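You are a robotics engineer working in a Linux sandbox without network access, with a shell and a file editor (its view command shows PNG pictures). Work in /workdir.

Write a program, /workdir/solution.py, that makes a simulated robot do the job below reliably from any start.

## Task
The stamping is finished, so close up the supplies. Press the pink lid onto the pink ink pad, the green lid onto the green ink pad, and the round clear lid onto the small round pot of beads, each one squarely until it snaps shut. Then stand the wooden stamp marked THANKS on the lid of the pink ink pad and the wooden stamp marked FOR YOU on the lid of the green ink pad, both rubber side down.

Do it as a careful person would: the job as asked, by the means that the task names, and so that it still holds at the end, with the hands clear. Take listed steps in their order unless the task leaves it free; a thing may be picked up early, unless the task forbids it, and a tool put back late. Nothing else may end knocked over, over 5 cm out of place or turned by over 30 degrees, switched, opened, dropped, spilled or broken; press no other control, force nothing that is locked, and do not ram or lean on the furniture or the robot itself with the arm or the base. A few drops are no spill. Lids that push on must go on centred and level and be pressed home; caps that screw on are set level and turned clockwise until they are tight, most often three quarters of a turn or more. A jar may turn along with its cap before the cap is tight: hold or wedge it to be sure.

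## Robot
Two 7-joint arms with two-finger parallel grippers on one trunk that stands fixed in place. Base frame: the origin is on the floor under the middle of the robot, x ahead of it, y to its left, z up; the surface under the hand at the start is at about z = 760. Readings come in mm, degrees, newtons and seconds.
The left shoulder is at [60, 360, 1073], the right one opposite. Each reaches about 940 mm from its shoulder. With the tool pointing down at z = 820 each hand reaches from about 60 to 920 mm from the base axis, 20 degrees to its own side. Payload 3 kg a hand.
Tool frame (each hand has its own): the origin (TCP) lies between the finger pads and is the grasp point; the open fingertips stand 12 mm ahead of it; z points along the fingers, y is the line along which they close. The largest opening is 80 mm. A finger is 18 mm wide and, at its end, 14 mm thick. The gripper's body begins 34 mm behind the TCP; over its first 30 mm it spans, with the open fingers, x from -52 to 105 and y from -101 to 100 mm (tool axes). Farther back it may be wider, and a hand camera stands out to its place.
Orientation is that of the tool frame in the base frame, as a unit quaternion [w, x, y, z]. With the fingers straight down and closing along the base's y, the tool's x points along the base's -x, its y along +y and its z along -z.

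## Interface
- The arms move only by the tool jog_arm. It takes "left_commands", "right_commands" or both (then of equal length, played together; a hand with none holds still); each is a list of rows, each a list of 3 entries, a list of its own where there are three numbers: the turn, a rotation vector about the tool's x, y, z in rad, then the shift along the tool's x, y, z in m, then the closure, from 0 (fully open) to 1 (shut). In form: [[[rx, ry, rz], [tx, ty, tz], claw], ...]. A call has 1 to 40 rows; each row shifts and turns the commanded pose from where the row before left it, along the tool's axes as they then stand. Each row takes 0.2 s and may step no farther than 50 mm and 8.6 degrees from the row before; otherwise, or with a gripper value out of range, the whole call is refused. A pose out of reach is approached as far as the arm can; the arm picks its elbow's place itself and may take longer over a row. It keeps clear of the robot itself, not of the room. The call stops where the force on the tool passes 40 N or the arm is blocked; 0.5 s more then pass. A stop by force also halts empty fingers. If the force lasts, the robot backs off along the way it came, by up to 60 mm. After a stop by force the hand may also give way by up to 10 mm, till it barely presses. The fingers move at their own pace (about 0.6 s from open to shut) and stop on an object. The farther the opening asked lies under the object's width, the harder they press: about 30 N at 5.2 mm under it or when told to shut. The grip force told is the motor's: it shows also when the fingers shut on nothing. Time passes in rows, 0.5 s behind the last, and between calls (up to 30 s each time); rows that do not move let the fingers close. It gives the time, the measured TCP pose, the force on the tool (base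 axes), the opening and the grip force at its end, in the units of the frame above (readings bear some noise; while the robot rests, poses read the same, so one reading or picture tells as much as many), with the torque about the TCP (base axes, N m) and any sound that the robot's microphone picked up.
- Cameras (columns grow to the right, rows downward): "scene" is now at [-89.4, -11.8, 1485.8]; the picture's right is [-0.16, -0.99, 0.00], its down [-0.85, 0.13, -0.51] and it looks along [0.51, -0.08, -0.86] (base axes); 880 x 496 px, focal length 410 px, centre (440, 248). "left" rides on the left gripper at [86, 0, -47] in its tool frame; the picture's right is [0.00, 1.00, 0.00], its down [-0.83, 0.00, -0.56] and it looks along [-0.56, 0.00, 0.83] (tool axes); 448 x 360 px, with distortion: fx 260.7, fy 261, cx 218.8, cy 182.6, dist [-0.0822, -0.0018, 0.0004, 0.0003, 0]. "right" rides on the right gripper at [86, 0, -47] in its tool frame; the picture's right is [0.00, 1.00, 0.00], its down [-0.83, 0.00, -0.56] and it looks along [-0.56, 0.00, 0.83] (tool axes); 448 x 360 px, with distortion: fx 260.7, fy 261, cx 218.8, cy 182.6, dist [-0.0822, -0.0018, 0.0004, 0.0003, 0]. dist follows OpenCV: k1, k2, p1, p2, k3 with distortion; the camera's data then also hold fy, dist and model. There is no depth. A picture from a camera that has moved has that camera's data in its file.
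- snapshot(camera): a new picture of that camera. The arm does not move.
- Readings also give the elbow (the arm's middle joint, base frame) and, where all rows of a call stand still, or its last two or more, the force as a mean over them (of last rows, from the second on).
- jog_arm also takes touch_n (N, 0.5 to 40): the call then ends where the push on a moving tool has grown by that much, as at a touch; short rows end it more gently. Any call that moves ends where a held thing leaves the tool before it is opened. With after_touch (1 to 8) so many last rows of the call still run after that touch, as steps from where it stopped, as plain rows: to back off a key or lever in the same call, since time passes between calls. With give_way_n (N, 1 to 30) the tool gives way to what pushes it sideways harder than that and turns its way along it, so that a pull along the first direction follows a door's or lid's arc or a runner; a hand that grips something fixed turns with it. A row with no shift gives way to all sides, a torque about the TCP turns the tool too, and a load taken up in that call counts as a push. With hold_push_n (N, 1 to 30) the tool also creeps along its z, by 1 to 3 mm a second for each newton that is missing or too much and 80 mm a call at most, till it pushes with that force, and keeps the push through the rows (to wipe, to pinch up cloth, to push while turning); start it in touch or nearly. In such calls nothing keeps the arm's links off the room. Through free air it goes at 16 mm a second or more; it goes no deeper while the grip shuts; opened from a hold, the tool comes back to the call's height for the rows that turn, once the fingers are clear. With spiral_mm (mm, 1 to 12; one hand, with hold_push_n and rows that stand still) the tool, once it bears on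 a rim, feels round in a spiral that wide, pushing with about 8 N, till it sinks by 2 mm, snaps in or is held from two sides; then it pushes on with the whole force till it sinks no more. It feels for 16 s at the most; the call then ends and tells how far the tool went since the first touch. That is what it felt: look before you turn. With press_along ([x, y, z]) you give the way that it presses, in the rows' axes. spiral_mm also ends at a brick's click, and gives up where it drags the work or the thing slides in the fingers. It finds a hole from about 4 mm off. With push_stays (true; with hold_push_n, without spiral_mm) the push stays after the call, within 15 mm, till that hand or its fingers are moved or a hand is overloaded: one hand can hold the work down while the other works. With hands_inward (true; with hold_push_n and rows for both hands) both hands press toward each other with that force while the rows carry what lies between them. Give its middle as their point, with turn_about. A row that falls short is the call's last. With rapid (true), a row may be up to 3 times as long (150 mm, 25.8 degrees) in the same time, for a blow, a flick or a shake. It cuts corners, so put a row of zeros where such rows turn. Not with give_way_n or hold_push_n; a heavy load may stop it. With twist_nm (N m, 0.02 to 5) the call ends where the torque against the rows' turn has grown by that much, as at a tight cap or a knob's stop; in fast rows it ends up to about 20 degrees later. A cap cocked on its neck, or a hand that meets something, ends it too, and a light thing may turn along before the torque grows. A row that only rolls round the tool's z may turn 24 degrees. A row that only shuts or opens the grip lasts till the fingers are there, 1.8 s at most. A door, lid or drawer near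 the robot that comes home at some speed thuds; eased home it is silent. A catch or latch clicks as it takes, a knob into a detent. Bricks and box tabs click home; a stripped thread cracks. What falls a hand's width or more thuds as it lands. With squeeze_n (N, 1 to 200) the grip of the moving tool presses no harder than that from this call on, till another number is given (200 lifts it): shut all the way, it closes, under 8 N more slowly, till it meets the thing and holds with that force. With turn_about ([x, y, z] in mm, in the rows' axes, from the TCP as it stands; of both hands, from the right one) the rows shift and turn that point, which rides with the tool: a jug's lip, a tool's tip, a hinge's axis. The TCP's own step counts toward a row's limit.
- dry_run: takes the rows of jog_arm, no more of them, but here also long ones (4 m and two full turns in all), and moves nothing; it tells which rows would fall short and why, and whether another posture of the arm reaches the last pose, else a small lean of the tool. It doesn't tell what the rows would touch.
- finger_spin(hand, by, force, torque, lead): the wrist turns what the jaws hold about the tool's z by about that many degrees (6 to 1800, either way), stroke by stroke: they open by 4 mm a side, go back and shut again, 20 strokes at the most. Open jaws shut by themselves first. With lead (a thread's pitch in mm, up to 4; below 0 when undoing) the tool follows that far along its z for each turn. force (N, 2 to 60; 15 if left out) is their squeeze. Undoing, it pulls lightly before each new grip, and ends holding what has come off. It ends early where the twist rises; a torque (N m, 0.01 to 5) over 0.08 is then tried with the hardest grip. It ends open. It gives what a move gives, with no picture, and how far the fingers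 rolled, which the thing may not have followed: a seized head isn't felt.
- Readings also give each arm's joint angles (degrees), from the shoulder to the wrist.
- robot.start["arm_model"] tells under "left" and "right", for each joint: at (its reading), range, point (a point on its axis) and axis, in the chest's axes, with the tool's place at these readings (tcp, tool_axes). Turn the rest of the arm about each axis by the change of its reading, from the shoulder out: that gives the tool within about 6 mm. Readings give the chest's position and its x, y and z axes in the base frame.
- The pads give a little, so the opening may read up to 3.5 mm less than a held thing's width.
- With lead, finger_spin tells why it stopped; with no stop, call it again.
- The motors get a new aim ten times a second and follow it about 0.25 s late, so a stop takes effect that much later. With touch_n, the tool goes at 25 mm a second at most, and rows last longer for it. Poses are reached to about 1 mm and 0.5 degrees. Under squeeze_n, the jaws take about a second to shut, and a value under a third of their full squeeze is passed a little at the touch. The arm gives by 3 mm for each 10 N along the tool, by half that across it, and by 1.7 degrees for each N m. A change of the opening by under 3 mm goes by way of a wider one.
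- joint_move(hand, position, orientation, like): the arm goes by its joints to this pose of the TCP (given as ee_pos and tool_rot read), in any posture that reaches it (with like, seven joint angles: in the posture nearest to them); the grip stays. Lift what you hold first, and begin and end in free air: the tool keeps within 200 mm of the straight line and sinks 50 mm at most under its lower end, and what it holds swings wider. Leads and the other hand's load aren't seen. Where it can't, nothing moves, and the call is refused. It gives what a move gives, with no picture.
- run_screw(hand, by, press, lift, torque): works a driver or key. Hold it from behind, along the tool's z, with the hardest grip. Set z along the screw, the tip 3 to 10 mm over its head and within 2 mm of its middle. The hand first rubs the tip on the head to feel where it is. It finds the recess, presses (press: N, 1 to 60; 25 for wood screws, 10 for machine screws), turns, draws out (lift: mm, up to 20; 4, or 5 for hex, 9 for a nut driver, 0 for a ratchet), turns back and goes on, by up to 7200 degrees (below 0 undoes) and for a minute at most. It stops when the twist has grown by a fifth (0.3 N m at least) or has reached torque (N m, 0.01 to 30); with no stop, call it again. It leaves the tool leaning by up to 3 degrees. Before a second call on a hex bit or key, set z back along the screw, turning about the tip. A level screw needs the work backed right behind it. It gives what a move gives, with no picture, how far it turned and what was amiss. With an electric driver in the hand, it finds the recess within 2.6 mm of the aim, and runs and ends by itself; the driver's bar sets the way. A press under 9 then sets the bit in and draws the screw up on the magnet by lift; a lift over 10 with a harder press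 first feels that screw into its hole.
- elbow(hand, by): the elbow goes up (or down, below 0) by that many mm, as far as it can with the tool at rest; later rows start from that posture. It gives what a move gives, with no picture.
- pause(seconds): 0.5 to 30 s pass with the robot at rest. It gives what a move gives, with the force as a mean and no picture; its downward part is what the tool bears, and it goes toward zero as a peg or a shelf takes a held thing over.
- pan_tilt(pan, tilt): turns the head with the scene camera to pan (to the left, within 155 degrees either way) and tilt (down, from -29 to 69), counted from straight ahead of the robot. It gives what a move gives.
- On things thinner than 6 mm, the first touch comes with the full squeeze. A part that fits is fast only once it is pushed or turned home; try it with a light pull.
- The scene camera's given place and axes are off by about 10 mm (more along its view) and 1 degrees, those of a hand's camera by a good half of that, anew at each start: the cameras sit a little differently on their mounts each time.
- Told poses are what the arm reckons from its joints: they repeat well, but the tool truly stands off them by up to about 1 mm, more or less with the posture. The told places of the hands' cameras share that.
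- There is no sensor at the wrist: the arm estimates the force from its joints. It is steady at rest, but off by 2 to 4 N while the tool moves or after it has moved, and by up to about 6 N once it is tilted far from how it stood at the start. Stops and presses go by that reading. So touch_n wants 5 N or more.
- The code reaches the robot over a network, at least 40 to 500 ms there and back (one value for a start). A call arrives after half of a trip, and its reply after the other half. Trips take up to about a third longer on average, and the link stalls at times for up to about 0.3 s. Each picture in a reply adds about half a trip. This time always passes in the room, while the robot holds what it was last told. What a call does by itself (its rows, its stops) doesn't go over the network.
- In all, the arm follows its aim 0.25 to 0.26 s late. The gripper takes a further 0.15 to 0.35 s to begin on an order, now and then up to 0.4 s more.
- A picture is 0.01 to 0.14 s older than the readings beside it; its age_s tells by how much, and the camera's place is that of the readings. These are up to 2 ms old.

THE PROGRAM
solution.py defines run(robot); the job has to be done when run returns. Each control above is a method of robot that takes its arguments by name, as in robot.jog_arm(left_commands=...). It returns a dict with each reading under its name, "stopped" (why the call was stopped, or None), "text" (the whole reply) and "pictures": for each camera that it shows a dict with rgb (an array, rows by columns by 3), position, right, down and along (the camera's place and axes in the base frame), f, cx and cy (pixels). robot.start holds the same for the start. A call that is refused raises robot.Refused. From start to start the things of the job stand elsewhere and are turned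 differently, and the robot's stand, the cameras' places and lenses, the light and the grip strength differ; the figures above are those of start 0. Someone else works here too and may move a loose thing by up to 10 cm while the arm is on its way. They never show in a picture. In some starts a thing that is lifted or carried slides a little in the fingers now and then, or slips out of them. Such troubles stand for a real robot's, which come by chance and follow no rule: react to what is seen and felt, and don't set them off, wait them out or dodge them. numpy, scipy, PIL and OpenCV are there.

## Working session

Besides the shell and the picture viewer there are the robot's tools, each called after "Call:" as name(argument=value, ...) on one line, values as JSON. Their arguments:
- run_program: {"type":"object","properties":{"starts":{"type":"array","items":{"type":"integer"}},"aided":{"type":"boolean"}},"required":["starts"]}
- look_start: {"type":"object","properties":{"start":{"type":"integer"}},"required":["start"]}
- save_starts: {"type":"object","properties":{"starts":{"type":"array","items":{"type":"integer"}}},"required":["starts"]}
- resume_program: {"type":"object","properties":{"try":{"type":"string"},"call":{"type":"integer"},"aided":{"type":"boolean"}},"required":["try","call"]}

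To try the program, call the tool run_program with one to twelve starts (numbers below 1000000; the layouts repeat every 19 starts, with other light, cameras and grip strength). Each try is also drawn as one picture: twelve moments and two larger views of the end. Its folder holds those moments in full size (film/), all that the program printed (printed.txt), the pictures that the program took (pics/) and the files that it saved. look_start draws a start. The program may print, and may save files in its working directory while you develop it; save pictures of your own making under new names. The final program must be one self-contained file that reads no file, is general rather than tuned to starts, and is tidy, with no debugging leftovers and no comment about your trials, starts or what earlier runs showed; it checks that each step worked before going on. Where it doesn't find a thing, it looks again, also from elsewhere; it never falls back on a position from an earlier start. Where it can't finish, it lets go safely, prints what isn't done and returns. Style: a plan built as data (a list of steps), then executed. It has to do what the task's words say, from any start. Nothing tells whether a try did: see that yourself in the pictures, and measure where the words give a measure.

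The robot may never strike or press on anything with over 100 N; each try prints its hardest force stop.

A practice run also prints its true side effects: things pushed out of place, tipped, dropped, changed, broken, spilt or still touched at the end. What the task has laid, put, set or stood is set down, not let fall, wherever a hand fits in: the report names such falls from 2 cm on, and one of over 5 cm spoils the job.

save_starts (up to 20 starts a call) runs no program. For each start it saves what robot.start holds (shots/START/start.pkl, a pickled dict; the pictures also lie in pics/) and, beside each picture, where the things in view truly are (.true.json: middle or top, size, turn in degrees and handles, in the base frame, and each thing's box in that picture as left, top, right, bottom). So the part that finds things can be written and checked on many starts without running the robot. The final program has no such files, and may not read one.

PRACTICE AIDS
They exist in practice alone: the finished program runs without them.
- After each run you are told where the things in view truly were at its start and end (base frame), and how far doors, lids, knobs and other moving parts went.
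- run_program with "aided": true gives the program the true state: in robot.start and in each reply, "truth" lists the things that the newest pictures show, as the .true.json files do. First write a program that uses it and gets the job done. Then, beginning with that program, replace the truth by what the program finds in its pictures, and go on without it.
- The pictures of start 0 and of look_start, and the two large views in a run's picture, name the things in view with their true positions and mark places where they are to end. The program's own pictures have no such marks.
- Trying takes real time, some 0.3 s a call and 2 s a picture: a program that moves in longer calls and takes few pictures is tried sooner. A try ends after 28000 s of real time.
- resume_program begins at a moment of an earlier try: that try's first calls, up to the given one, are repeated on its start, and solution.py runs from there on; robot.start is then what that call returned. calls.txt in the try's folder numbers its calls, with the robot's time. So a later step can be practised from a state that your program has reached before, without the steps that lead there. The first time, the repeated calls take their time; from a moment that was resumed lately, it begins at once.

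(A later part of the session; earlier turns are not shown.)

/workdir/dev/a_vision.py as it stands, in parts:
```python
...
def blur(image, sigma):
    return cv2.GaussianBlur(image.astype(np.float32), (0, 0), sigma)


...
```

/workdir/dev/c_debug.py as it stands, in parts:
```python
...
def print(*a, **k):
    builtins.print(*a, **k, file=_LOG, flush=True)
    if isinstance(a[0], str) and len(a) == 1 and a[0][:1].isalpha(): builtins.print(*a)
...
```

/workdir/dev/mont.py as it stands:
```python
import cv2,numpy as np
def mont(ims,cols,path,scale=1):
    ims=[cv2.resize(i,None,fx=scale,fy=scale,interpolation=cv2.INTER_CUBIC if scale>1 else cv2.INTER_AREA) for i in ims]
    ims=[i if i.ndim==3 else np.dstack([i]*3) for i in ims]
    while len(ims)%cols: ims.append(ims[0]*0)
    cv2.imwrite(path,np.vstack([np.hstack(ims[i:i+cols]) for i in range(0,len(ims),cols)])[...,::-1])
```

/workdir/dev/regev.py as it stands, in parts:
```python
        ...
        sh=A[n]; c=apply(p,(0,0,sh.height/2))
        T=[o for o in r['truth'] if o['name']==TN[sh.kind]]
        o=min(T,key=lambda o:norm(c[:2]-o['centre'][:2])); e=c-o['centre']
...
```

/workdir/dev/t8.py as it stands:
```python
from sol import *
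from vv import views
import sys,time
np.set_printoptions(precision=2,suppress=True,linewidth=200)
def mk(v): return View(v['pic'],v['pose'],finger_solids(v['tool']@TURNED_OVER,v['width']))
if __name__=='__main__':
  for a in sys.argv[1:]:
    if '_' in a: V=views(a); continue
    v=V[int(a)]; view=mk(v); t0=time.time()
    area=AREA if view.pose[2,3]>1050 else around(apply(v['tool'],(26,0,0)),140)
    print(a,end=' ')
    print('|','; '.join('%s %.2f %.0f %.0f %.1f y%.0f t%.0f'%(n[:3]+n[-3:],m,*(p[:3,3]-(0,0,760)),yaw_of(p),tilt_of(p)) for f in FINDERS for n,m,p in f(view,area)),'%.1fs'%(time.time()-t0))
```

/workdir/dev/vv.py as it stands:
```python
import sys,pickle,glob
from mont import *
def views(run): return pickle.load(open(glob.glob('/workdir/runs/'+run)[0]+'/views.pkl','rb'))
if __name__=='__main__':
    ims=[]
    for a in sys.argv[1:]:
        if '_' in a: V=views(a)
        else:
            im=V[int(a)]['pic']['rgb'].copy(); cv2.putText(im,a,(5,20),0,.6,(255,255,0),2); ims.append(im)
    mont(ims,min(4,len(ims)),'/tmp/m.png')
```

```bash
cd /workdir/dev; sed -i "s/T=\[o for o in r\['truth'\] if o\['name'\]==TN\[sh.kind\]\]/T=[o for o in r['truth'] if o['name']==TN[sh.kind]] or [dict(centre=[0,0,0],tilt=0)]/" regev.py; python regev.py reg7.pkl
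```

```text
447 [0.5 1.9 4.1 6.1]
BAD 007_start2 22 near green lid 0.95 [ 2.3 -6.6  4.4] tilt 0/0 off 9
BAD 007_start3 13 far clear lid 0.31 [ -39.7 -429.1   17.9] tilt 0/0 off 310
BAD 007_start3 252 far clear lid 0.28 [-164.7 -541.8  -14.5] tilt 0/0 off 225
BAD 007_start3 327 far clear lid 0.28 [-119.5 -641.7  -24. ] tilt 0/0 off 198
BAD 007_start4 13 far clear lid 0.27 [ 387.6 -170.2  784.7] tilt 0/0 off 344
BAD 007_start6 14 far clear lid 0.66 [433.1 194.3 766.8] tilt 0/0 off 387
BAD 007_start6 49 far clear lid 0.91 [528.6 411.2 790.7] tilt 0/0 off 280
BAD 007_start6 317 far clear lid 0.91 [527.5 412.3 790.1] tilt 0/0 off 283
BAD 007_start7 125 near green lid 0.54 [ 7.1 -5.8 -1. ] tilt 5/13 off 96
BAD 007_start7 135 near clear lid 0.38 [  23.1 -389.8  -23. ] tilt 0/0 off 121
BAD 007_start8 27 far clear lid 0.30 [ 442.  -254.1  783.5] tilt 0/0 off 246
BAD 007_start8 99 far clear lid 0.31 [ 437.1 -245.4  771.1] tilt 0/0 off 255
BAD 007_start8 115 far pink lid 0.69 [  5.4  19.9 -21.2] tilt 0/12 off 347
BAD 007_start8 124 far clear lid 0.95 [436.3 250.7 776.9] tilt 0/0 off 228
BAD 007_start8 262 far clear lid 0.32 [ 233.8 -350.3  -17.2] tilt 0/0 off 300
BAD 007_start9 13 far clear lid 0.41 [ 566.5 -296.7  784.8] tilt 0/0 off 138
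BAD 007_start13 203 far clear lid 0.27 [642.6 307.4 777.6] tilt 0/0 off 327
BAD 007_start13 220 far green lid 0.84 [-8.4 22.2 -8.2] tilt 0/0 off 136
('cap', np.False_) 54 xy [  7.6 658.6 712.3] z [-24.   -4.7  11.5 784.7 790.7] t [0. 0. 0. 0.] m [26.8 28.3 94.7]
('cap', np.True_) 48 xy [  3.5   5.1 390.5] z [-23.    1.5   2.2   2.8   3.5] t [0. 0. 0. 0.] m [37.8 57.  96.2]
('fallen', np.False_) 21 xy [1.  2.  2.2] z [0. 0. 0. 0. 0.] t [0. 0. 0. 0.] m [38.2 40.4 59.6]
('fallen', np.True_) 36 xy [1.7 3.8 3.8] z [0. 0. 0. 0. 0.] t [0. 0. 0. 0.] m [35.3 36.5 59.3]
('lid', np.False_) 118 xy [ 1.3 18.9 23.8] z [-30.9 -23.9  -1.3   4.8  12.9] t [-13.   0.   0.   0.] m [40.9 48.3 83.5]
('lid', np.True_) 194 xy [0.5 1.4 9.2] z [-1.  -0.4  0.5  1.2  4.4] t [-7.8  0.3  0.8  1.9] m [53.6 82.3 92.6]
('pad', np.False_) 21 xy [1.9 5.4 6.3] z [-7.8 -6.9 -2.7  1.6  3.2] t [0. 0. 0. 0.] m [71.1 74.6 85.9]
('pad', np.True_) 33 xy [0.5 1.5 2.5] z [-2.1 -0.5  0.1  0.7  1.3] t [0. 0. 0. 0.] m [67.4 70.5 87.5]
('pot', np.False_) 18 xy [1.  1.9 2.4] z [-0. -0.  0.  0.  0.] t [0. 0. 0. 0.] m [78.5 82.1 92.2]
('pot', np.True_) 15 xy [0.6 1.3 1.6] z [-0. -0.  0.  0.  0.] t [0. 0. 0. 0.] m [72.5 74.  91.2]
('stamp', np.False_) 77 xy [1.1 2.4 3.1] z [-4.5 -3.4 -0.9  4.6  6.2] t [0. 0. 0. 0.] m [79.9 82.4 89.3]
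('stamp', np.True_) 128 xy [0.5 1.5 4.9] z [-3.2 -0.2  0.8  1.7  2.2] t [0.  0.  2.5 3.1] m [81.1 82.9 86.6]
```

Call:
run_program(starts=[4], aided=true)

```text
start 4: the program ran to its end; ended at 1845 s after 855 calls; force stops 0; side effects: thanks stamp tipped; for you stamp tipped; picture: runs/010_start4/film.png
truly, at the start (base frame, mm): ink pad middle [569.0, 108.0, 767.0], turned -93.0 degrees; ink pad middle [541.0, -17.0, 767.0], turned 180.0 degrees; bead pot middle [572.0, 326.0, 773.0], turned 122.0 degrees; rubber stamp middle [371.0, -147.0, 773.0], turned 56.0 degrees; ink pad lid middle [430.0, 100.0, 764.0], turned -90.0 degrees; rubber stamp middle [440.0, -420.0, 773.0], turned 160.0 degrees; ink pad lid middle [430.0, -60.0, 764.0], turned -90.0 degrees; flowered gift box lid middle [689.0, 388.0, 784.0], turned to -0.0 degrees (shut 0.0, open 135.0); powdered tag middle [655.0, -325.0, 761.0], turned -85.0 degrees; flowered gift box middle [691.0, 388.0, 774.0], turned -79.0 degrees; glue stick middle [840.0, -230.0, 808.0], turned -90.0 degrees; peach paper sheet middle [695.0, -100.0, 760.0], its own corners [[617.0, 2.0, 761.0], [625.0, -208.0, 760.0], [773.0, -202.0, 760.0], [765.0, 7.0, 760.0]], 100% lying open; grid pad middle [770.0, 302.0, 762.0], turned -90.0 degrees; bone folder middle [729.0, 193.0, 768.0], turned -148.0 degrees; paper piercer middle [782.0, 334.0, 770.0], turned -64.0 degrees; ribbon middle [750.0, 437.0, 771.0], its own corners [[720.0, 452.0, 776.0], [720.0, 452.0, 767.0], [731.0, 407.0, 767.0], [730.0, 407.0, 776.0]], 13% lying open
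truly, at the end (base frame, mm): ink pad middle [569.0, 108.0, 767.0], turned -93.0 degrees; ink pad middle [540.0, -18.0, 767.0], turned 179.0 degrees; bead pot middle [574.0, 336.0, 773.0], turned 127.0 degrees; rubber stamp middle [628.0, 74.0, 776.0], turned 135.0 degrees; ink pad lid middle [569.0, 108.0, 773.0], turned -93.0 degrees; rubber stamp middle [640.0, -81.0, 773.0], turned -90.0 degrees; ink pad lid middle [540.0, -18.0, 773.0], turned 179.0 degrees; chipboard tag middle [665.0, 700.0, 761.0], turned -82.0 degrees; chipboard tag middle [740.0, 710.0, 761.0], turned -96.0 degrees; bead pot lid middle [575.0, 397.0, 763.0], turned -105.0 degrees; heat tile middle [700.0, -460.0, 763.0], turned -90.0 degrees; chipboard tag middle [815.0, 690.0, 761.0], turned -78.0 degrees; score board middle [700.0, 904.0, 767.0], turned -90.0 degrees; flowered gift box lid middle [689.0, 388.0, 784.0], turned to -0.0 degrees (shut 0.0, open 135.0); peach ribbon spool middle [752.0, 437.0, 771.0], turned -90.0 degrees; flowered gift box middle [691.0, 388.0, 774.0], turned -79.0 degrees
truly, parts that move: flowered gift box lid turns from 0 (shut) to 135 (open) degrees: -0 at the start, -0 to -0 on the way, -0 at the end; top small drawer cabinet drawer slides from 0 (shut) to 315 (open) mm: 0 at the start, 0 to 0 on the way, 0 at the end; second small drawer cabinet drawer slides from 0 (shut) to 315 (open) mm: 0 at the start, 0 to 0 on the way, 0 at the end
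pink lid: test drop
green lid: test drop
clear lid: test drop
clear lid: the fingers did not close on the clear lid
clear lid: a finger met something beside the clear lid
clear lid: a finger met something beside the clear lid
clear lid: a finger met something beside the clear lid
clear lid: a finger met something beside the clear lid
clear lid: a finger met something beside the clear lid
clear lid: a finger met something beside the clear lid
clear lid: a finger met something beside the clear lid
clear lid: a finger met something beside the clear lid
clear lid: a finger met something beside the clear lid
clear lid: a finger met something beside the clear lid
clear lid: a finger met something beside the clear lid
clear lid: a finger met something beside the clear lid
THANKS stamp: test drop
THANKS stamp: the THANKS stamp is nowhere to be seen
FOR YOU stamp: test drop
FOR YOU stamp: the FOR YOU stamp is nowhere to be seen
clear lid: a finger met something beside the clear lid
clear lid: a finger met something beside the clear lid
clear lid: a finger met something beside the clear lid
clear lid: a finger met something beside the clear lid
clear lid: a finger met something beside the clear lid
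clear lid: a finger met something beside the clear lid
clear lid: a finger met something beside the clear lid
clear lid: a finger met something beside the clear lid
clear lid: a finger met something beside the clear lid
clear lid: a finger met something beside the clear lid
clear lid: a finger met something beside the clear lid
clear lid: a finger met something beside the clear lid
clear lid: a finger met something beside the clear lid
clear lid: a finger met something beside the clear lid
THANKS stamp: the THANKS stamp is nowhere to be seen
FOR YOU stamp: the FOR YOU stamp is nowhere to be seen
Not done: the clear lid is not on the bead pot.
Not done: the THANKS stamp is not on the pink lid.
Not done: the FOR YOU stamp is not on the green lid.
```

```bash
cd /workdir/runs/010_start4; sed -n 12,125p log.txt | cut -c1-210; tail -1 log.txt; grep -c JOINT log.txt; grep -n TESTDROP -A4 log.txt | tail -12 | cut -c1-200
```

```text
ROUTE pink lid {} (('left', 180, 0, 1), 60, 7.0, -0.5) [568.6 107.8 782.3 -92.9   0.    0. ] t=115
 v19 confirm pink lid [429.5 100.  760. ] y89.9 t0.0 TRUE [430.0, 100.0, 764.0] -90.0 t0
   home [429.5 100.  803.3 -90.1  -0.    0. ] err [ 0.5 -0.1  0.8 -0.3  0.  -0. ] j [  6.  19.  24. 145. -24.  20. -38.]
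   #54 l [429.7, 100.2, 782.1] F [0.5, 0.0, -1.9] w 73.9 8  
   #55 l [430.7, 100.3, 772.7] F [0.3, -0.1, -1.8] w 73.9 7 touch 
 picked [429.7 100.6 773.8 -90.3   0.    0. ] 59.5 held [  0.6   0.  -13.8]
 v20 inhand [  0.5  -0.3 -13.3] y-179.8 t0.1
 TESTDROP pink lid [-5.  24.7]
pink lid: test drop
 v21 #65 H154 pinlid 0.93 555 140 10.8 t12
 v25 spots False 24
ROUTE pink lid {'righting': False} (('left', 180, 8, 1), 60, 4.0, -2.1) [450.5 131.5 773.3 -90.    0.    0. ] t=168
 v26 confirm pink lid [555.2 139.5 770.8] y93.0 t11.7 TRUE [555.0, 140.0, 774.0] -87.0 t11
   home [548.6 136.9 814.2 -87.   -7.5   8.9] err [ 0.1  0.1  0.1  0.1  0.  -0.3] j [  3.  25.  18. 136. -20.  10. -48.]
   #84 l [552.5, 134.3, 792.9] F [0.5, 0.1, -0.9] w 68.0 8  
   #85 l [553.3, 133.4, 785.2] F [0.0, -0.4, -1.6] w 68.0 7  
 picked [553.4 133.4 785.2 -86.8  -7.5   8.7] 59.5 held [ -7.9   0.  -13.7]
   #89 l [448.9, 131.8, 782.6] F [1.2, -0.2, -0.9] w 59.5 7  
   #90 l [449.0, 132.1, 774.0] F [0.6, -1.0, -0.5] w 59.5 6 touch 
 v27 #94 H155 pinlid 0.95 449 140 0.6 t0; pinpad 0.79 567 108 0.7 t0
 v28 #96 H155 pinpad 0.88 568 108 0.8 t0
ROUTE pink lid {} (('left', 180, 0, 1), 60, 7.0, -0.5) [568.4 107.8 782.3 -92.8   0.    0. ] t=210
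 v29 confirm pink lid [449.  140.1 760. ] y89.9 t0.0 TRUE [449.0, 140.0, 764.0] -90.0 t0
   home [449.  140.1 803.3 -90.1  -0.    0. ] err [-0.1 -0.  -0.1  0.1  0.   0.2] j [  4.  18.  21. 146. -21.  18. -46.]
   #105 l [448.7, 140.7, 781.2] F [0.5, 0.1, -1.9] w 74.6 8  
   #106 l [448.9, 140.7, 772.9] F [0.9, -0.1, -0.5] w 74.4 7 touch 
 picked [448.9 140.7 773.7 -90.   -0.    0.2] 59.5 held [  0.6   0.  -13.7]
 v30 inhand [  0.4  -0.3 -13.2] y179.9 t0.0
 v31 inhand [  0.5  -0.3 -13.3] y179.9 t0.1
 v31 confirm pink pad [568.4 107.7 760. ] y87.3 t0.0 TRUE [569.0, 108.0, 767.0] -93.0 t0
   home [568.8 108.3 792.7 -92.8   0.    0. ] err [ 0.2 -0.  -0.1  0.1  0.1 -0.2] j [  5.  33.  20. 122. -22.  30. -52.]
   #117 l [569.6, 107.8, 782.8] F [1.4, -0.2, 0.5] w 59.5 22 touch snap
 v32 #121 H155 pinlid 0.95 569 108 9.8 t0; grepad 0.69 540 -18 -0.3 t0
STEP pink lid True t=251
 v33 #124 H153 grelid 0.93 430 -60 0.1 t0
 v34 #127 H155 grepad 0.87 541 -17 -0.5 t0
ROUTE green lid {} (('right', 0, 0, 1), 60, 7.0, -0.5) [541.2 -17.1 782.3  -0.5   0.    0. ] t=269
 v35 confirm green lid [430. -60. 760.] y90.0 t0.0 TRUE [430.0, -60.0, 764.0] -90.0 t0
   home [430.  -60.  803.3  90.    0.   -0. ] err [-0.2  0.2 -0.4  0.  -0.  -0.3] j [ 36.  19.   3. 141.  -4.  19. -48.]
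   #136 r [430.8, -60.0, 780.4] F [2.6, 1.3, 0.8] w 73.9 8  
   #137 r [430.9, -60.0, 772.2] F [3.7, -0.1, 1.1] w 73.9 7 touch 
 picked [430.9 -60.2 773.3  90.    0.   -0.3] 59.5 held [  0.2   0.  -13.3]
 v36 inhand [ -0.1   0.1 -13.1] y0.0 t0.3
 TESTDROP green lid [ 23.1 -18. ]
green lid: test drop
 v37 #147 H155 grelid 0.84 564 -34 11.4 t12
 v41 spots False 24
ROUTE green lid {'righting': False} (('right', 180, 0, 1), 60, 4.0, -1.8) [ 520.5 -140.5  773.3   -0.     0.     0. ] t=333
 v42 confirm green lid [564.5 -34.  771.4] y168.5 t11.9 TRUE [565.0, -35.0, 775.0] 169.0 t12
   home [568.9 -41.7 813.7 -11.5   7.9   8.9] err [ 0.  -0.6 -1.   0.1 -0.5  0. ] j [ 27.  32.   4. 116.  18.  34.  27.]
   #166 r [566.3, -38.1, 791.5] F [0.9, -1.3, 1.3] w 68.0 8  
   #167 r [565.7, -37.2, 783.5] F [1.6, -0.8, 1.1] w 68.0 7  
 picked [565.9 -37.2 783.5 -11.4   7.4   9. ] 59.5 held [ -0.5   0.  -12.6]
   #171 r [520.4, -140.0, 780.3] F [0.7, 0.1, 0.2] w 59.5 7  
   #172 r [520.9, -139.6, 773.6] F [0.2, -0.5, 0.8] w 59.5 6 touch 
 v43 #176 H155 grelid 0.93 521 -140 0.3 t0; grepad 0.72 541 -16 -0.9 t0
 v44 #178 H155 grepad 0.88 541 -18 -0.2 t0
ROUTE green lid {} (('right', 0, 0, 1), 60, 7.0, -1.3) [540.6 -17.7 782.3  -0.7   0.    0. ] t=376
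 v45 confirm green lid [ 520.6 -139.6  760. ] y0.2 t0.0 TRUE [521.0, -140.0, 764.0] -180.0 t0
   home [ 520.6 -139.6  803.3    0.2    0.    -0. ] err [ 0.2 -0.9  0.2  0.1 -0.3  0.1] j [ 33.  23.  -6. 135.   6.  22.  21.]
   #187 r [521.3, -140.2, 781.9] F [3.3, -0.6, -0.3] w 74.6 8  
   #188 r [521.4, -140.1, 772.2] F [3.8, -1.4, 0.3] w 74.6 7 touch 
 picked [ 521.6 -140.2  773.3    0.2   -0.3    0.1] 59.5 held [ -1.1   0.  -13.3]
 v46 inhand [ -1.   0. -13.] y0.1 t0.4
 v47 inhand [ -0.9   0.1 -13.1] y0.1 t0.4
 v47 confirm green pad [540.6 -17.8 760. ] y-0.6 t0.0 TRUE [541.0, -18.0, 767.0] 179.0 t0
   home [541.8 -17.9 792.3  -1.1   0.    0. ] err [-0.7 -0.1  0.3  0.1 -0.3 -0.1] j [ 40.  33.  -5. 118.   5.  29.  33.]
   #199 r [542.5, -16.8, 782.2] F [2.4, -1.1, 2.1] w 59.5 22 touch snap
 v48 #203 H154 grelid 0.94 540 -18 9.2 t0
STEP green lid True t=421
 v49 #206 H156 clelid 1.00 430 250 1.6 t0
 v50 #208 H156 beapot 0.93 572 326 0.0 t0; clelid 0.59 432 252 1.9 t0
ROUTE clear lid {} (('left', -50, 0, 1), 63, 7.0, -1.4) [ 571.9  325.7  794.3 -139.9    0.     0. ] t=435
 v51 confirm clear lid [430.3 250.  760. ] y-90.1 t0.0 TRUE [427.0, 250.0, 763.0] -90.0 t0
   home [ 430.3  250.   803.3 -140.1   -0.     0. ] err [ 0.5 -0.6  0.2 -0.4  0.2  0.1] j [  -5.   11.   18.  157.  -16.   12. -112.]
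   #217 l [430.7, 249.6, 781.9] F [1.2, 0.0, -0.7] w 77.4 8  
   #218 l [430.9, 250.1, 772.8] F [0.1, 0.0, 1.2] w 77.4 7 touch 
 picked [ 430.9  250.2  773.6 -140.6    0.2    0.1] 61.4 held [  0.6   0.  -13.6]
 v52 inhand [  0.8   0.4 -13.8] y52.1 t1.6
 TESTDROP clear lid [13.8 49.2]
clear lid: test drop
 v53 #228 H156 beapot 0.92 572 325 0.0 t0; clelid 0.76 582 379 16.3 t15
 v57 spots False 24
ROUTE clear lid {'righting': False} (('left', -50, 0, 1), 63, 4.0, -12.8) [ 490.5  229.5  773.3 -140.     0.     0. ] t=490
 v58 confirm clear lid [583.5 380.1 775.9] y-103.7 t15.4 TRUE [581.0, 381.0, 777.0] -102.0 t26
   home [ 589.7  389.8  817.7 -155.3  -13.     8.3] err [-0.2  0.9  1.2 -0.4  0.3  0.1] j [ -22.   26.   16.  124.    7.   40. -168.]
   #247 l [586.4, 385.0, 798.0] F [0.7, -0.3, -1.1] w 71.0 8  
   #248 l [585.7, 383.7, 791.6] F [0.1, 1.2, 1.7] w 71.0 7  
clear lid: the fingers did not close on the clear lid
 v59 #253 H156 clelid 0.97 576 392 2.4 t0; beapot 0.90 564 331 -0.0 t0
 v60 #255 H156 beapot 0.93 565 332 0.0 t0; clelid 0.49 576 391 1.5 t0
ROUTE clear lid {} (('left', -50, 0, 1), 63, 2.0, -19.4) [ 564.5  331.8  794.3 -140.     0.     0. ] t=526
 v61 confirm clear lid [576.5 391.6 760. ] y-105.6 t0.0 TRUE [574.0, 393.0, 763.0] -106.0 t0
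   home [ 576.5  391.6  803.3 -155.6   -0.     0. ] err [-0.1  0.1  0.9 -0.4  0.1  0.1] j [ -12.   24.    8.  133.   -7.   24. -154.]
   #264 l [577.1, 391.6, 798.7] F [1.7, -0.3, -0.1] w 66.4 8 touch 
clear lid: a finger met something beside the clear lid
 v62 #267 H154 clelid 0.99 576 393 2.3 t0; beapot 0.94 565 332 -0.0 t0
 v63 #269 H155 beapot 0.93 565 332 0.0 t0; clelid 0.43 576 392 2.0 t0
ROUTE clear lid {} (('left', -50, 0, 1), 63, 2.0, -23.8) [ 565.   331.8  794.3 -140.     0.     0. ] t=550
 v64 confirm clear lid [576.7 392.  760. ] y-105.7 t0.0 TRUE [574.0, 393.0, 763.0] -106.0 t0
   home [ 576.7  392.   803.3 -155.7   -0.     0. ] err [ 0.4 -0.1 -1.  -0.5  0.2  0.2] j [ -10.   24.    6.  133.   -6.   23. -156.]
   #278 l [577.8, 392.2, 798.5] F [0.1, 0.2, 1.1] w 66.2 8 touch 
clear lid: a finger met something beside the clear lid
 v65 #281 H155 clelid 0.99 576 393 2.8 t0; beapot 0.92 565 332 -0.0 t0
 v66 #283 H155 beapot 0.93 565 332 0.0 t0
ROUTE clear lid {} (('left', -50, 0, 1), 63, 2.0, -27.9) [ 565.2  332.1  794.3 -140.     0.     0. ] t=574
 v67 confirm clear lid [576.9 391.7 760. ] y-105.7 t0.0 TRUE [574.0, 393.0, 763.0] -106.0 t0
   home [ 576.9  391.7  803.3 -155.7   -0.     0. ] err [-0.   0.2 -1.1 -0.7  0.2  0.2] j [  -8.   24.    4.  133.   -4.   23. -157.]
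   #292 l [577.8, 392.0, 798.5] F [-0.1, 0.2, 1.0] w 66.4 8 touch 
clear lid: a finger met something beside the clear lid
 v68 #295 H155 clelid 0.97 576 393 2.3 t0; beapot 0.92 566 332 0.0 t0
 v69 #297 H154 beapot 0.92 565 332 0.0 t0
ROUTE clear lid {} (('left', -50, 0, 1), 63, 2.0, -31.4) [ 565.3  332.1  794.3 -140.     0.     0. ] t=597
 v70 confirm clear lid [577.  392.2 760. ] y-105.6 t0.0 TRUE [574.0, 393.0, 763.0] -106.0 t0
 real time 1915 cpu 331
2
--
197: TESTDROP THANKS stamp [ 28.1 -32.3]
198-THANKS stamp: test drop
199- v100 #452 H155 pinlid 0.95 569 108 9.3 t0; grelid 0.82 539 -18 8.5 t0
200- v101 #454 H155 pinlid 0.96 569 107 10.3 t0; on ide 0.45 625 70 0.0 t0
201- v102 #456 H371 beapot 0.93 570 336 -0.0 t0; pinlid 0.89 569 108 10.4 t0; grelid 0.80 540 -18 7.8 t0; clelid 0.78 578 385 12.6 t0
--
230: TESTDROP FOR YOU stamp [55.5 15.3]
231-FOR YOU stamp: test drop
232- v124 #518 H154 grelid 0.88 540 -17 9.1 t0
233- v125 #520 H155 grelid 0.93 539 -18 9.7 t0; on ack 0.63 682 3 0.0 t0; on ide 0.41 624 70 0.0 t0
234- v126 #523 H154 grelid 0.93 540 -18 9.2 t0
```

```bash
cd /workdir/dev; python vv.py 010_start4 53 58 59 61 100 101 102 103 124 125 126 127; sed -n 199,245p ../runs/010_start4/log.txt | cut -c1-200; python - <<'E'
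from vv import views
V=views('010_start4')
for i in (101,125):
    print([ {k:o[k] for k in o if k!='box'} for o in V[i]['truth'] if 'stamp' in o['name']])
E
```

```text
 v100 #452 H155 pinlid 0.95 569 108 9.3 t0; grelid 0.82 539 -18 8.5 t0
 v101 #454 H155 pinlid 0.96 569 107 10.3 t0; on ide 0.45 625 70 0.0 t0
 v102 #456 H371 beapot 0.93 570 336 -0.0 t0; pinlid 0.89 569 108 10.4 t0; grelid 0.80 540 -18 7.8 t0; clelid 0.78 578 385 12.6 t0
 v103 #458 H370 beapot 0.95 570 335 -0.0 t0; pinlid 0.89 569 109 10.0 t0; grelid 0.82 540 -17 8.1 t0; clelid 0.79 578 387 11.6 t0
 v104 #460 H369 beapot 0.94 569 334 0.0 t0; clelid 0.86 578 396 9.0 t0
 v105 #463 H370 FORamp 0.91 440 -421 -1.0 t0; pinlid 0.88 569 108 9.1 t0; grelid 0.85 540 -17 8.5 t0
 v106 #465 H154 FORamp 0.87 440 -420 0.5 t0
 v107 #467 H154 FORamp 0.88 440 -420 0.2 t0
 v108 #469 H368 FORamp 0.95 440 -420 -0.8 t0
 v109 #471 H153 FORamp 0.88 440 -420 0.3 t0
 v110 #473 H154 FORamp 0.88 440 -420 -0.0 t0
 v111 #475 H369 FORamp 0.92 440 -420 -0.1 t0; grelid 0.86 540 -16 7.1 t0
 v112 #477 H153 FORamp 0.88 440 -420 0.3 t0
 v113 #479 H154 FORamp 0.89 440 -420 0.1 t0
 v114 #481 H370 FORamp 0.93 440 -420 -1.8 t0; grelid 0.86 541 -15 7.6 t0
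 v115 #483 H153 FORamp 0.87 440 -420 0.3 t0
 v116 #485 H154 FORamp 0.88 440 -420 0.3 t0
 v117 #489 H370 pinlid 0.87 569 108 10.7 t0; grelid 0.83 540 -18 9.6 t0
 v118 #491 H370 beapot 0.95 569 334 0.0 t0; pinlid 0.88 568 107 8.2 t0; grelid 0.85 539 -19 8.0 t0; clelid 0.72 574 390 9.9 t0; clelid 0.30 324 179 8.0 t0
 v119 #493 H369 beapot 0.94 569 334 -0.0 t0; clelid 0.89 579 391 12.6 t0; pinlid 0.88 568 108 8.4 t0
THANKS stamp: the THANKS stamp is nowhere to be seen
STEP THANKS stamp False t=994
 v120 #496 H155 FORamp 0.88 440 -420 0.3 t0
 v121 #498 H155 grelid 0.94 540 -18 8.8 t0
 v122 #500 H155 grelid 0.93 540 -18 9.1 t0
ROUTE FOR YOU stamp {} (('right', 180, 0, 1), 28, 7.0, 4.0) [540.  -17.6 795.   -0.8   0.    0. ] t=1014
 v123 confirm FOR YOU stamp [ 439.8 -420.2  760. ] y159.8 t0.0 TRUE [440.0, -420.0, 773.0] 160.0 t0
   home [ 439.8 -420.2  808.   -20.2   -0.    -0. ] err [ 0.2 -0.5 -0.   0.2  0.2  0.1] j [  6.  10. -13. 158.  10.  13.   4.]
   #509 r [439.7, -420.7, 785.9] F [2.3, 0.3, 0.0] w 41.9 8  
   #510 r [439.3, -420.1, 777.8] F [2.0, 0.5, 1.0] w 41.9 7  
 picked [ 439.4 -420.   777.8  -20.6    0.1    0.1] 27.7 held [  0.5   0.  -17.8]
 TESTDROP FOR YOU stamp [55.5 15.3]
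FOR YOU stamp: test drop
 v124 #518 H154 grelid 0.88 540 -17 9.1 t0
 v125 #520 H155 grelid 0.93 539 -18 9.7 t0; on ack 0.63 682 3 0.0 t0; on ide 0.41 624 70 0.0 t0
 v126 #523 H154 grelid 0.93 540 -18 9.2 t0
 v130 spots False 24
ROUTE FOR YOU stamp {'righting': False} (('right', 90, 0, 1), 28, 7.0, 2.7) [640.5 -80.5 778.   90.    0.    0. ] t=1103
 v131 confirm FOR YOU stamp [678.9   3.  760. ] y83.9 t0.0 TRUE [680.0, 5.0, 773.0] -6.0 t179
   home [678.9   3.  808.  173.9   0.    0. ] err [ 0.2  0.1 -1.2 -0.2 -0.  -0.1] j [  14.   52.   20.   83.  -21.   49. -132.]
   #541 r [679.0, 3.3, 785.0] F [2.2, 0.3, 1.4] w 41.8 8  
   #542 r [679.1, 3.4, 776.5] F [2.5, 0.2, 1.4] w 41.8 7  
 picked [679.1   3.4 776.6 173.7  -0.   -0.1] 27.5 held [  0.2   0.  -16.6]
   #546 r [641.5, -80.1, 783.2] F [2.4, 0.0, 2.3] w 27.5 7  
   #547 r [641.2, -80.8, 776.7] F [2.4, -1.0, 2.3] w 27.5 6 touch 
 v132 #551 H155 
 v133 #553 H155 
[{'name': 'rubber stamp', 'centre': [628.0, 74.0, 776.0], 'size': [50.0, 28.0, 26.0], 'yaw': 135.0, 'tilt': 69, 'foot_top_z': [759.0, 794.0]}, {'name': 'rubber stamp', 'centre': [440.0, -420.0, 773.0], 'size': [50.0, 28.0, 26.0], 'yaw': 160.0, 'tilt': 0, 'foot_top_z': [760.0, 786.0]}]
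[{'name': 'rubber stamp', 'centre': [628.0, 74.0, 776.0], 'size': [50.0, 28.0, 26.0], 'yaw': 135.0, 'tilt': 69, 'foot_top_z': [759.0, 794.0]}, {'name': 'rubber stamp', 'centre': [680.0, 5.0, 773.0], 'size': [50.0, 28.0, 26.0], 'yaw': -6.0, 'tilt': 179, 'foot_top_z': [760.0, 786.0]}]
```

View /tmp/m.png

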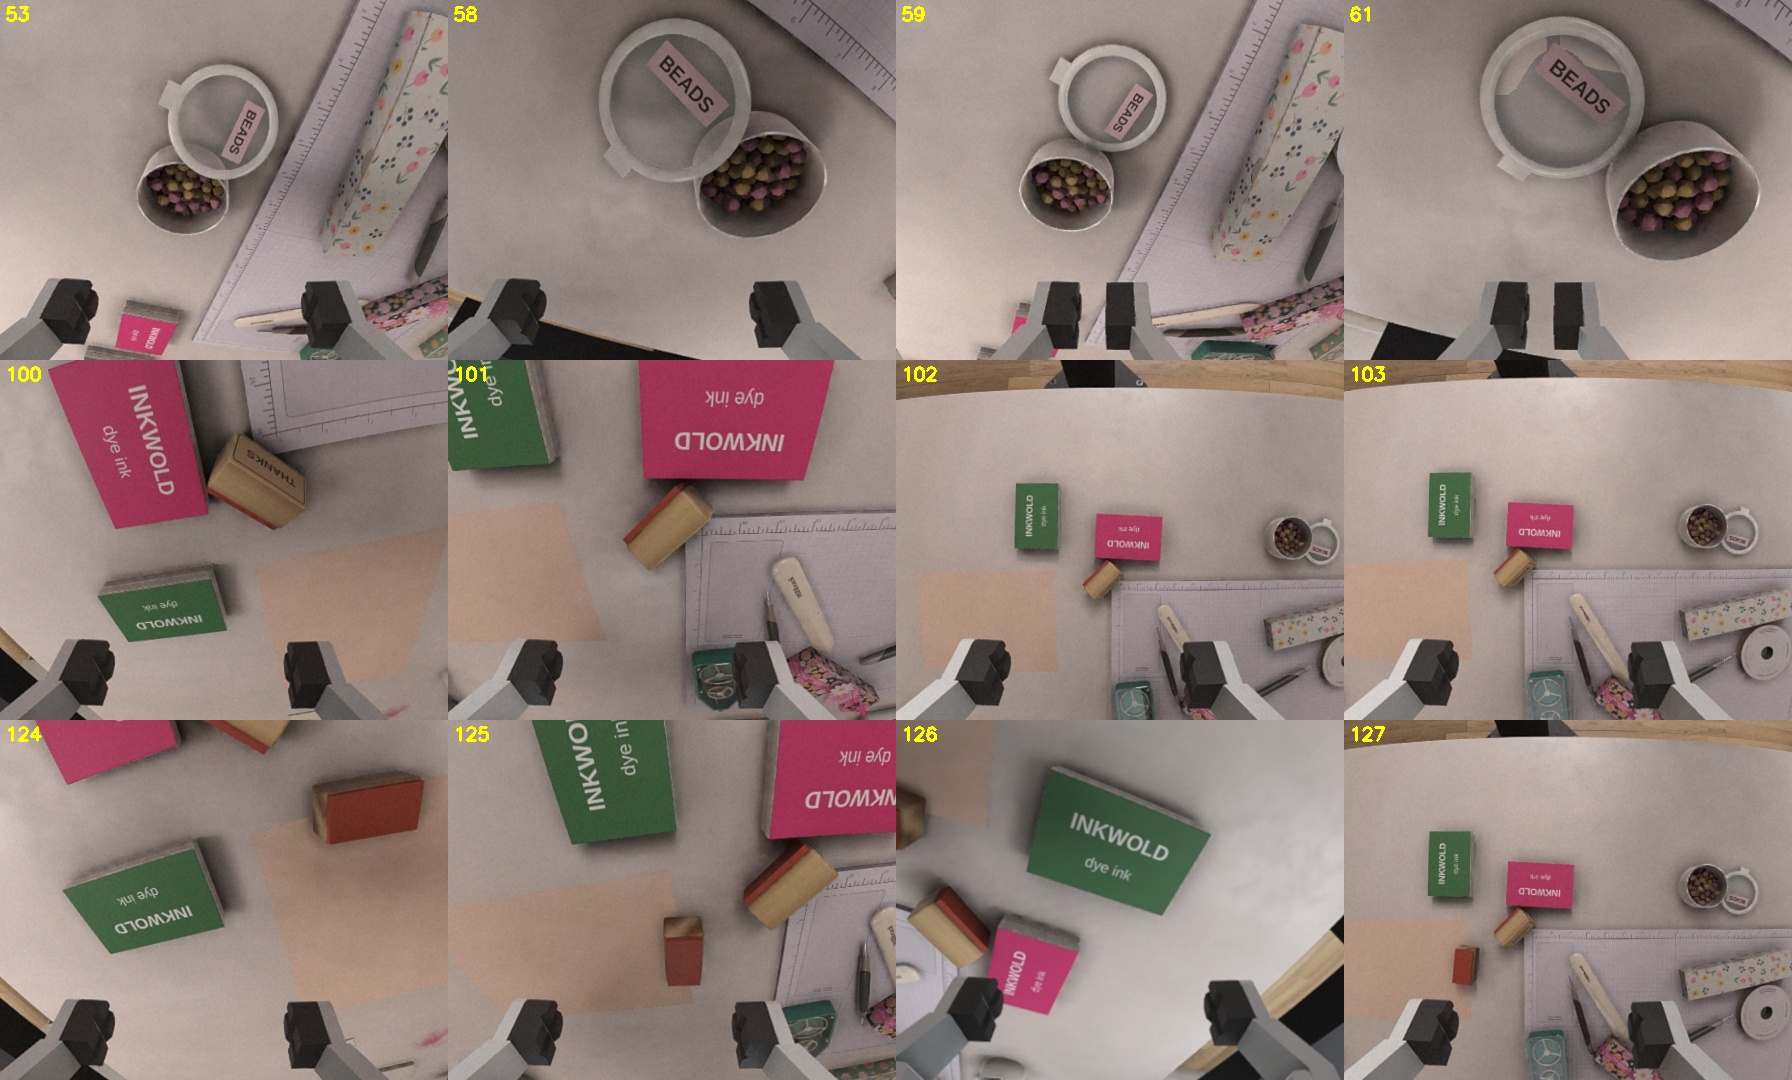

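```bash
cd /workdir/dev; cat > t10.py <<'E'
from t8 import *
from mont import mont
ims=[]
for a in sys.argv[1:]:
    if '_' in a: V=views(a); continue
    view=mk(V[int(a)])
    magenta, yellow = (blur(image / (view.grey + 0.05), 1) for image in (view.magenta, view.yellow))
    red = np.clip(np.minimum(magenta - 0.16, yellow + 0.08) / 0.08, -1, 1)
    wood = np.clip(np.minimum(0.16 - magenta, yellow - 0.14) / 0.08, -1, 1)
    im=np.dstack([np.clip(red,0,1),np.clip(wood,0,1),np.clip((yellow-.25)/.1,0,1)])*255
    ims.append(np.maximum(im,view.grey[...,None]*60).clip(0,255).astype(np.uint8))
mont(ims,4,'/tmp/m.png')
E
python t10.py 010_start4 100 102 124 132 007_start3 41 224 007_start13 47 007_start8 23
```

```text
(no output)
```

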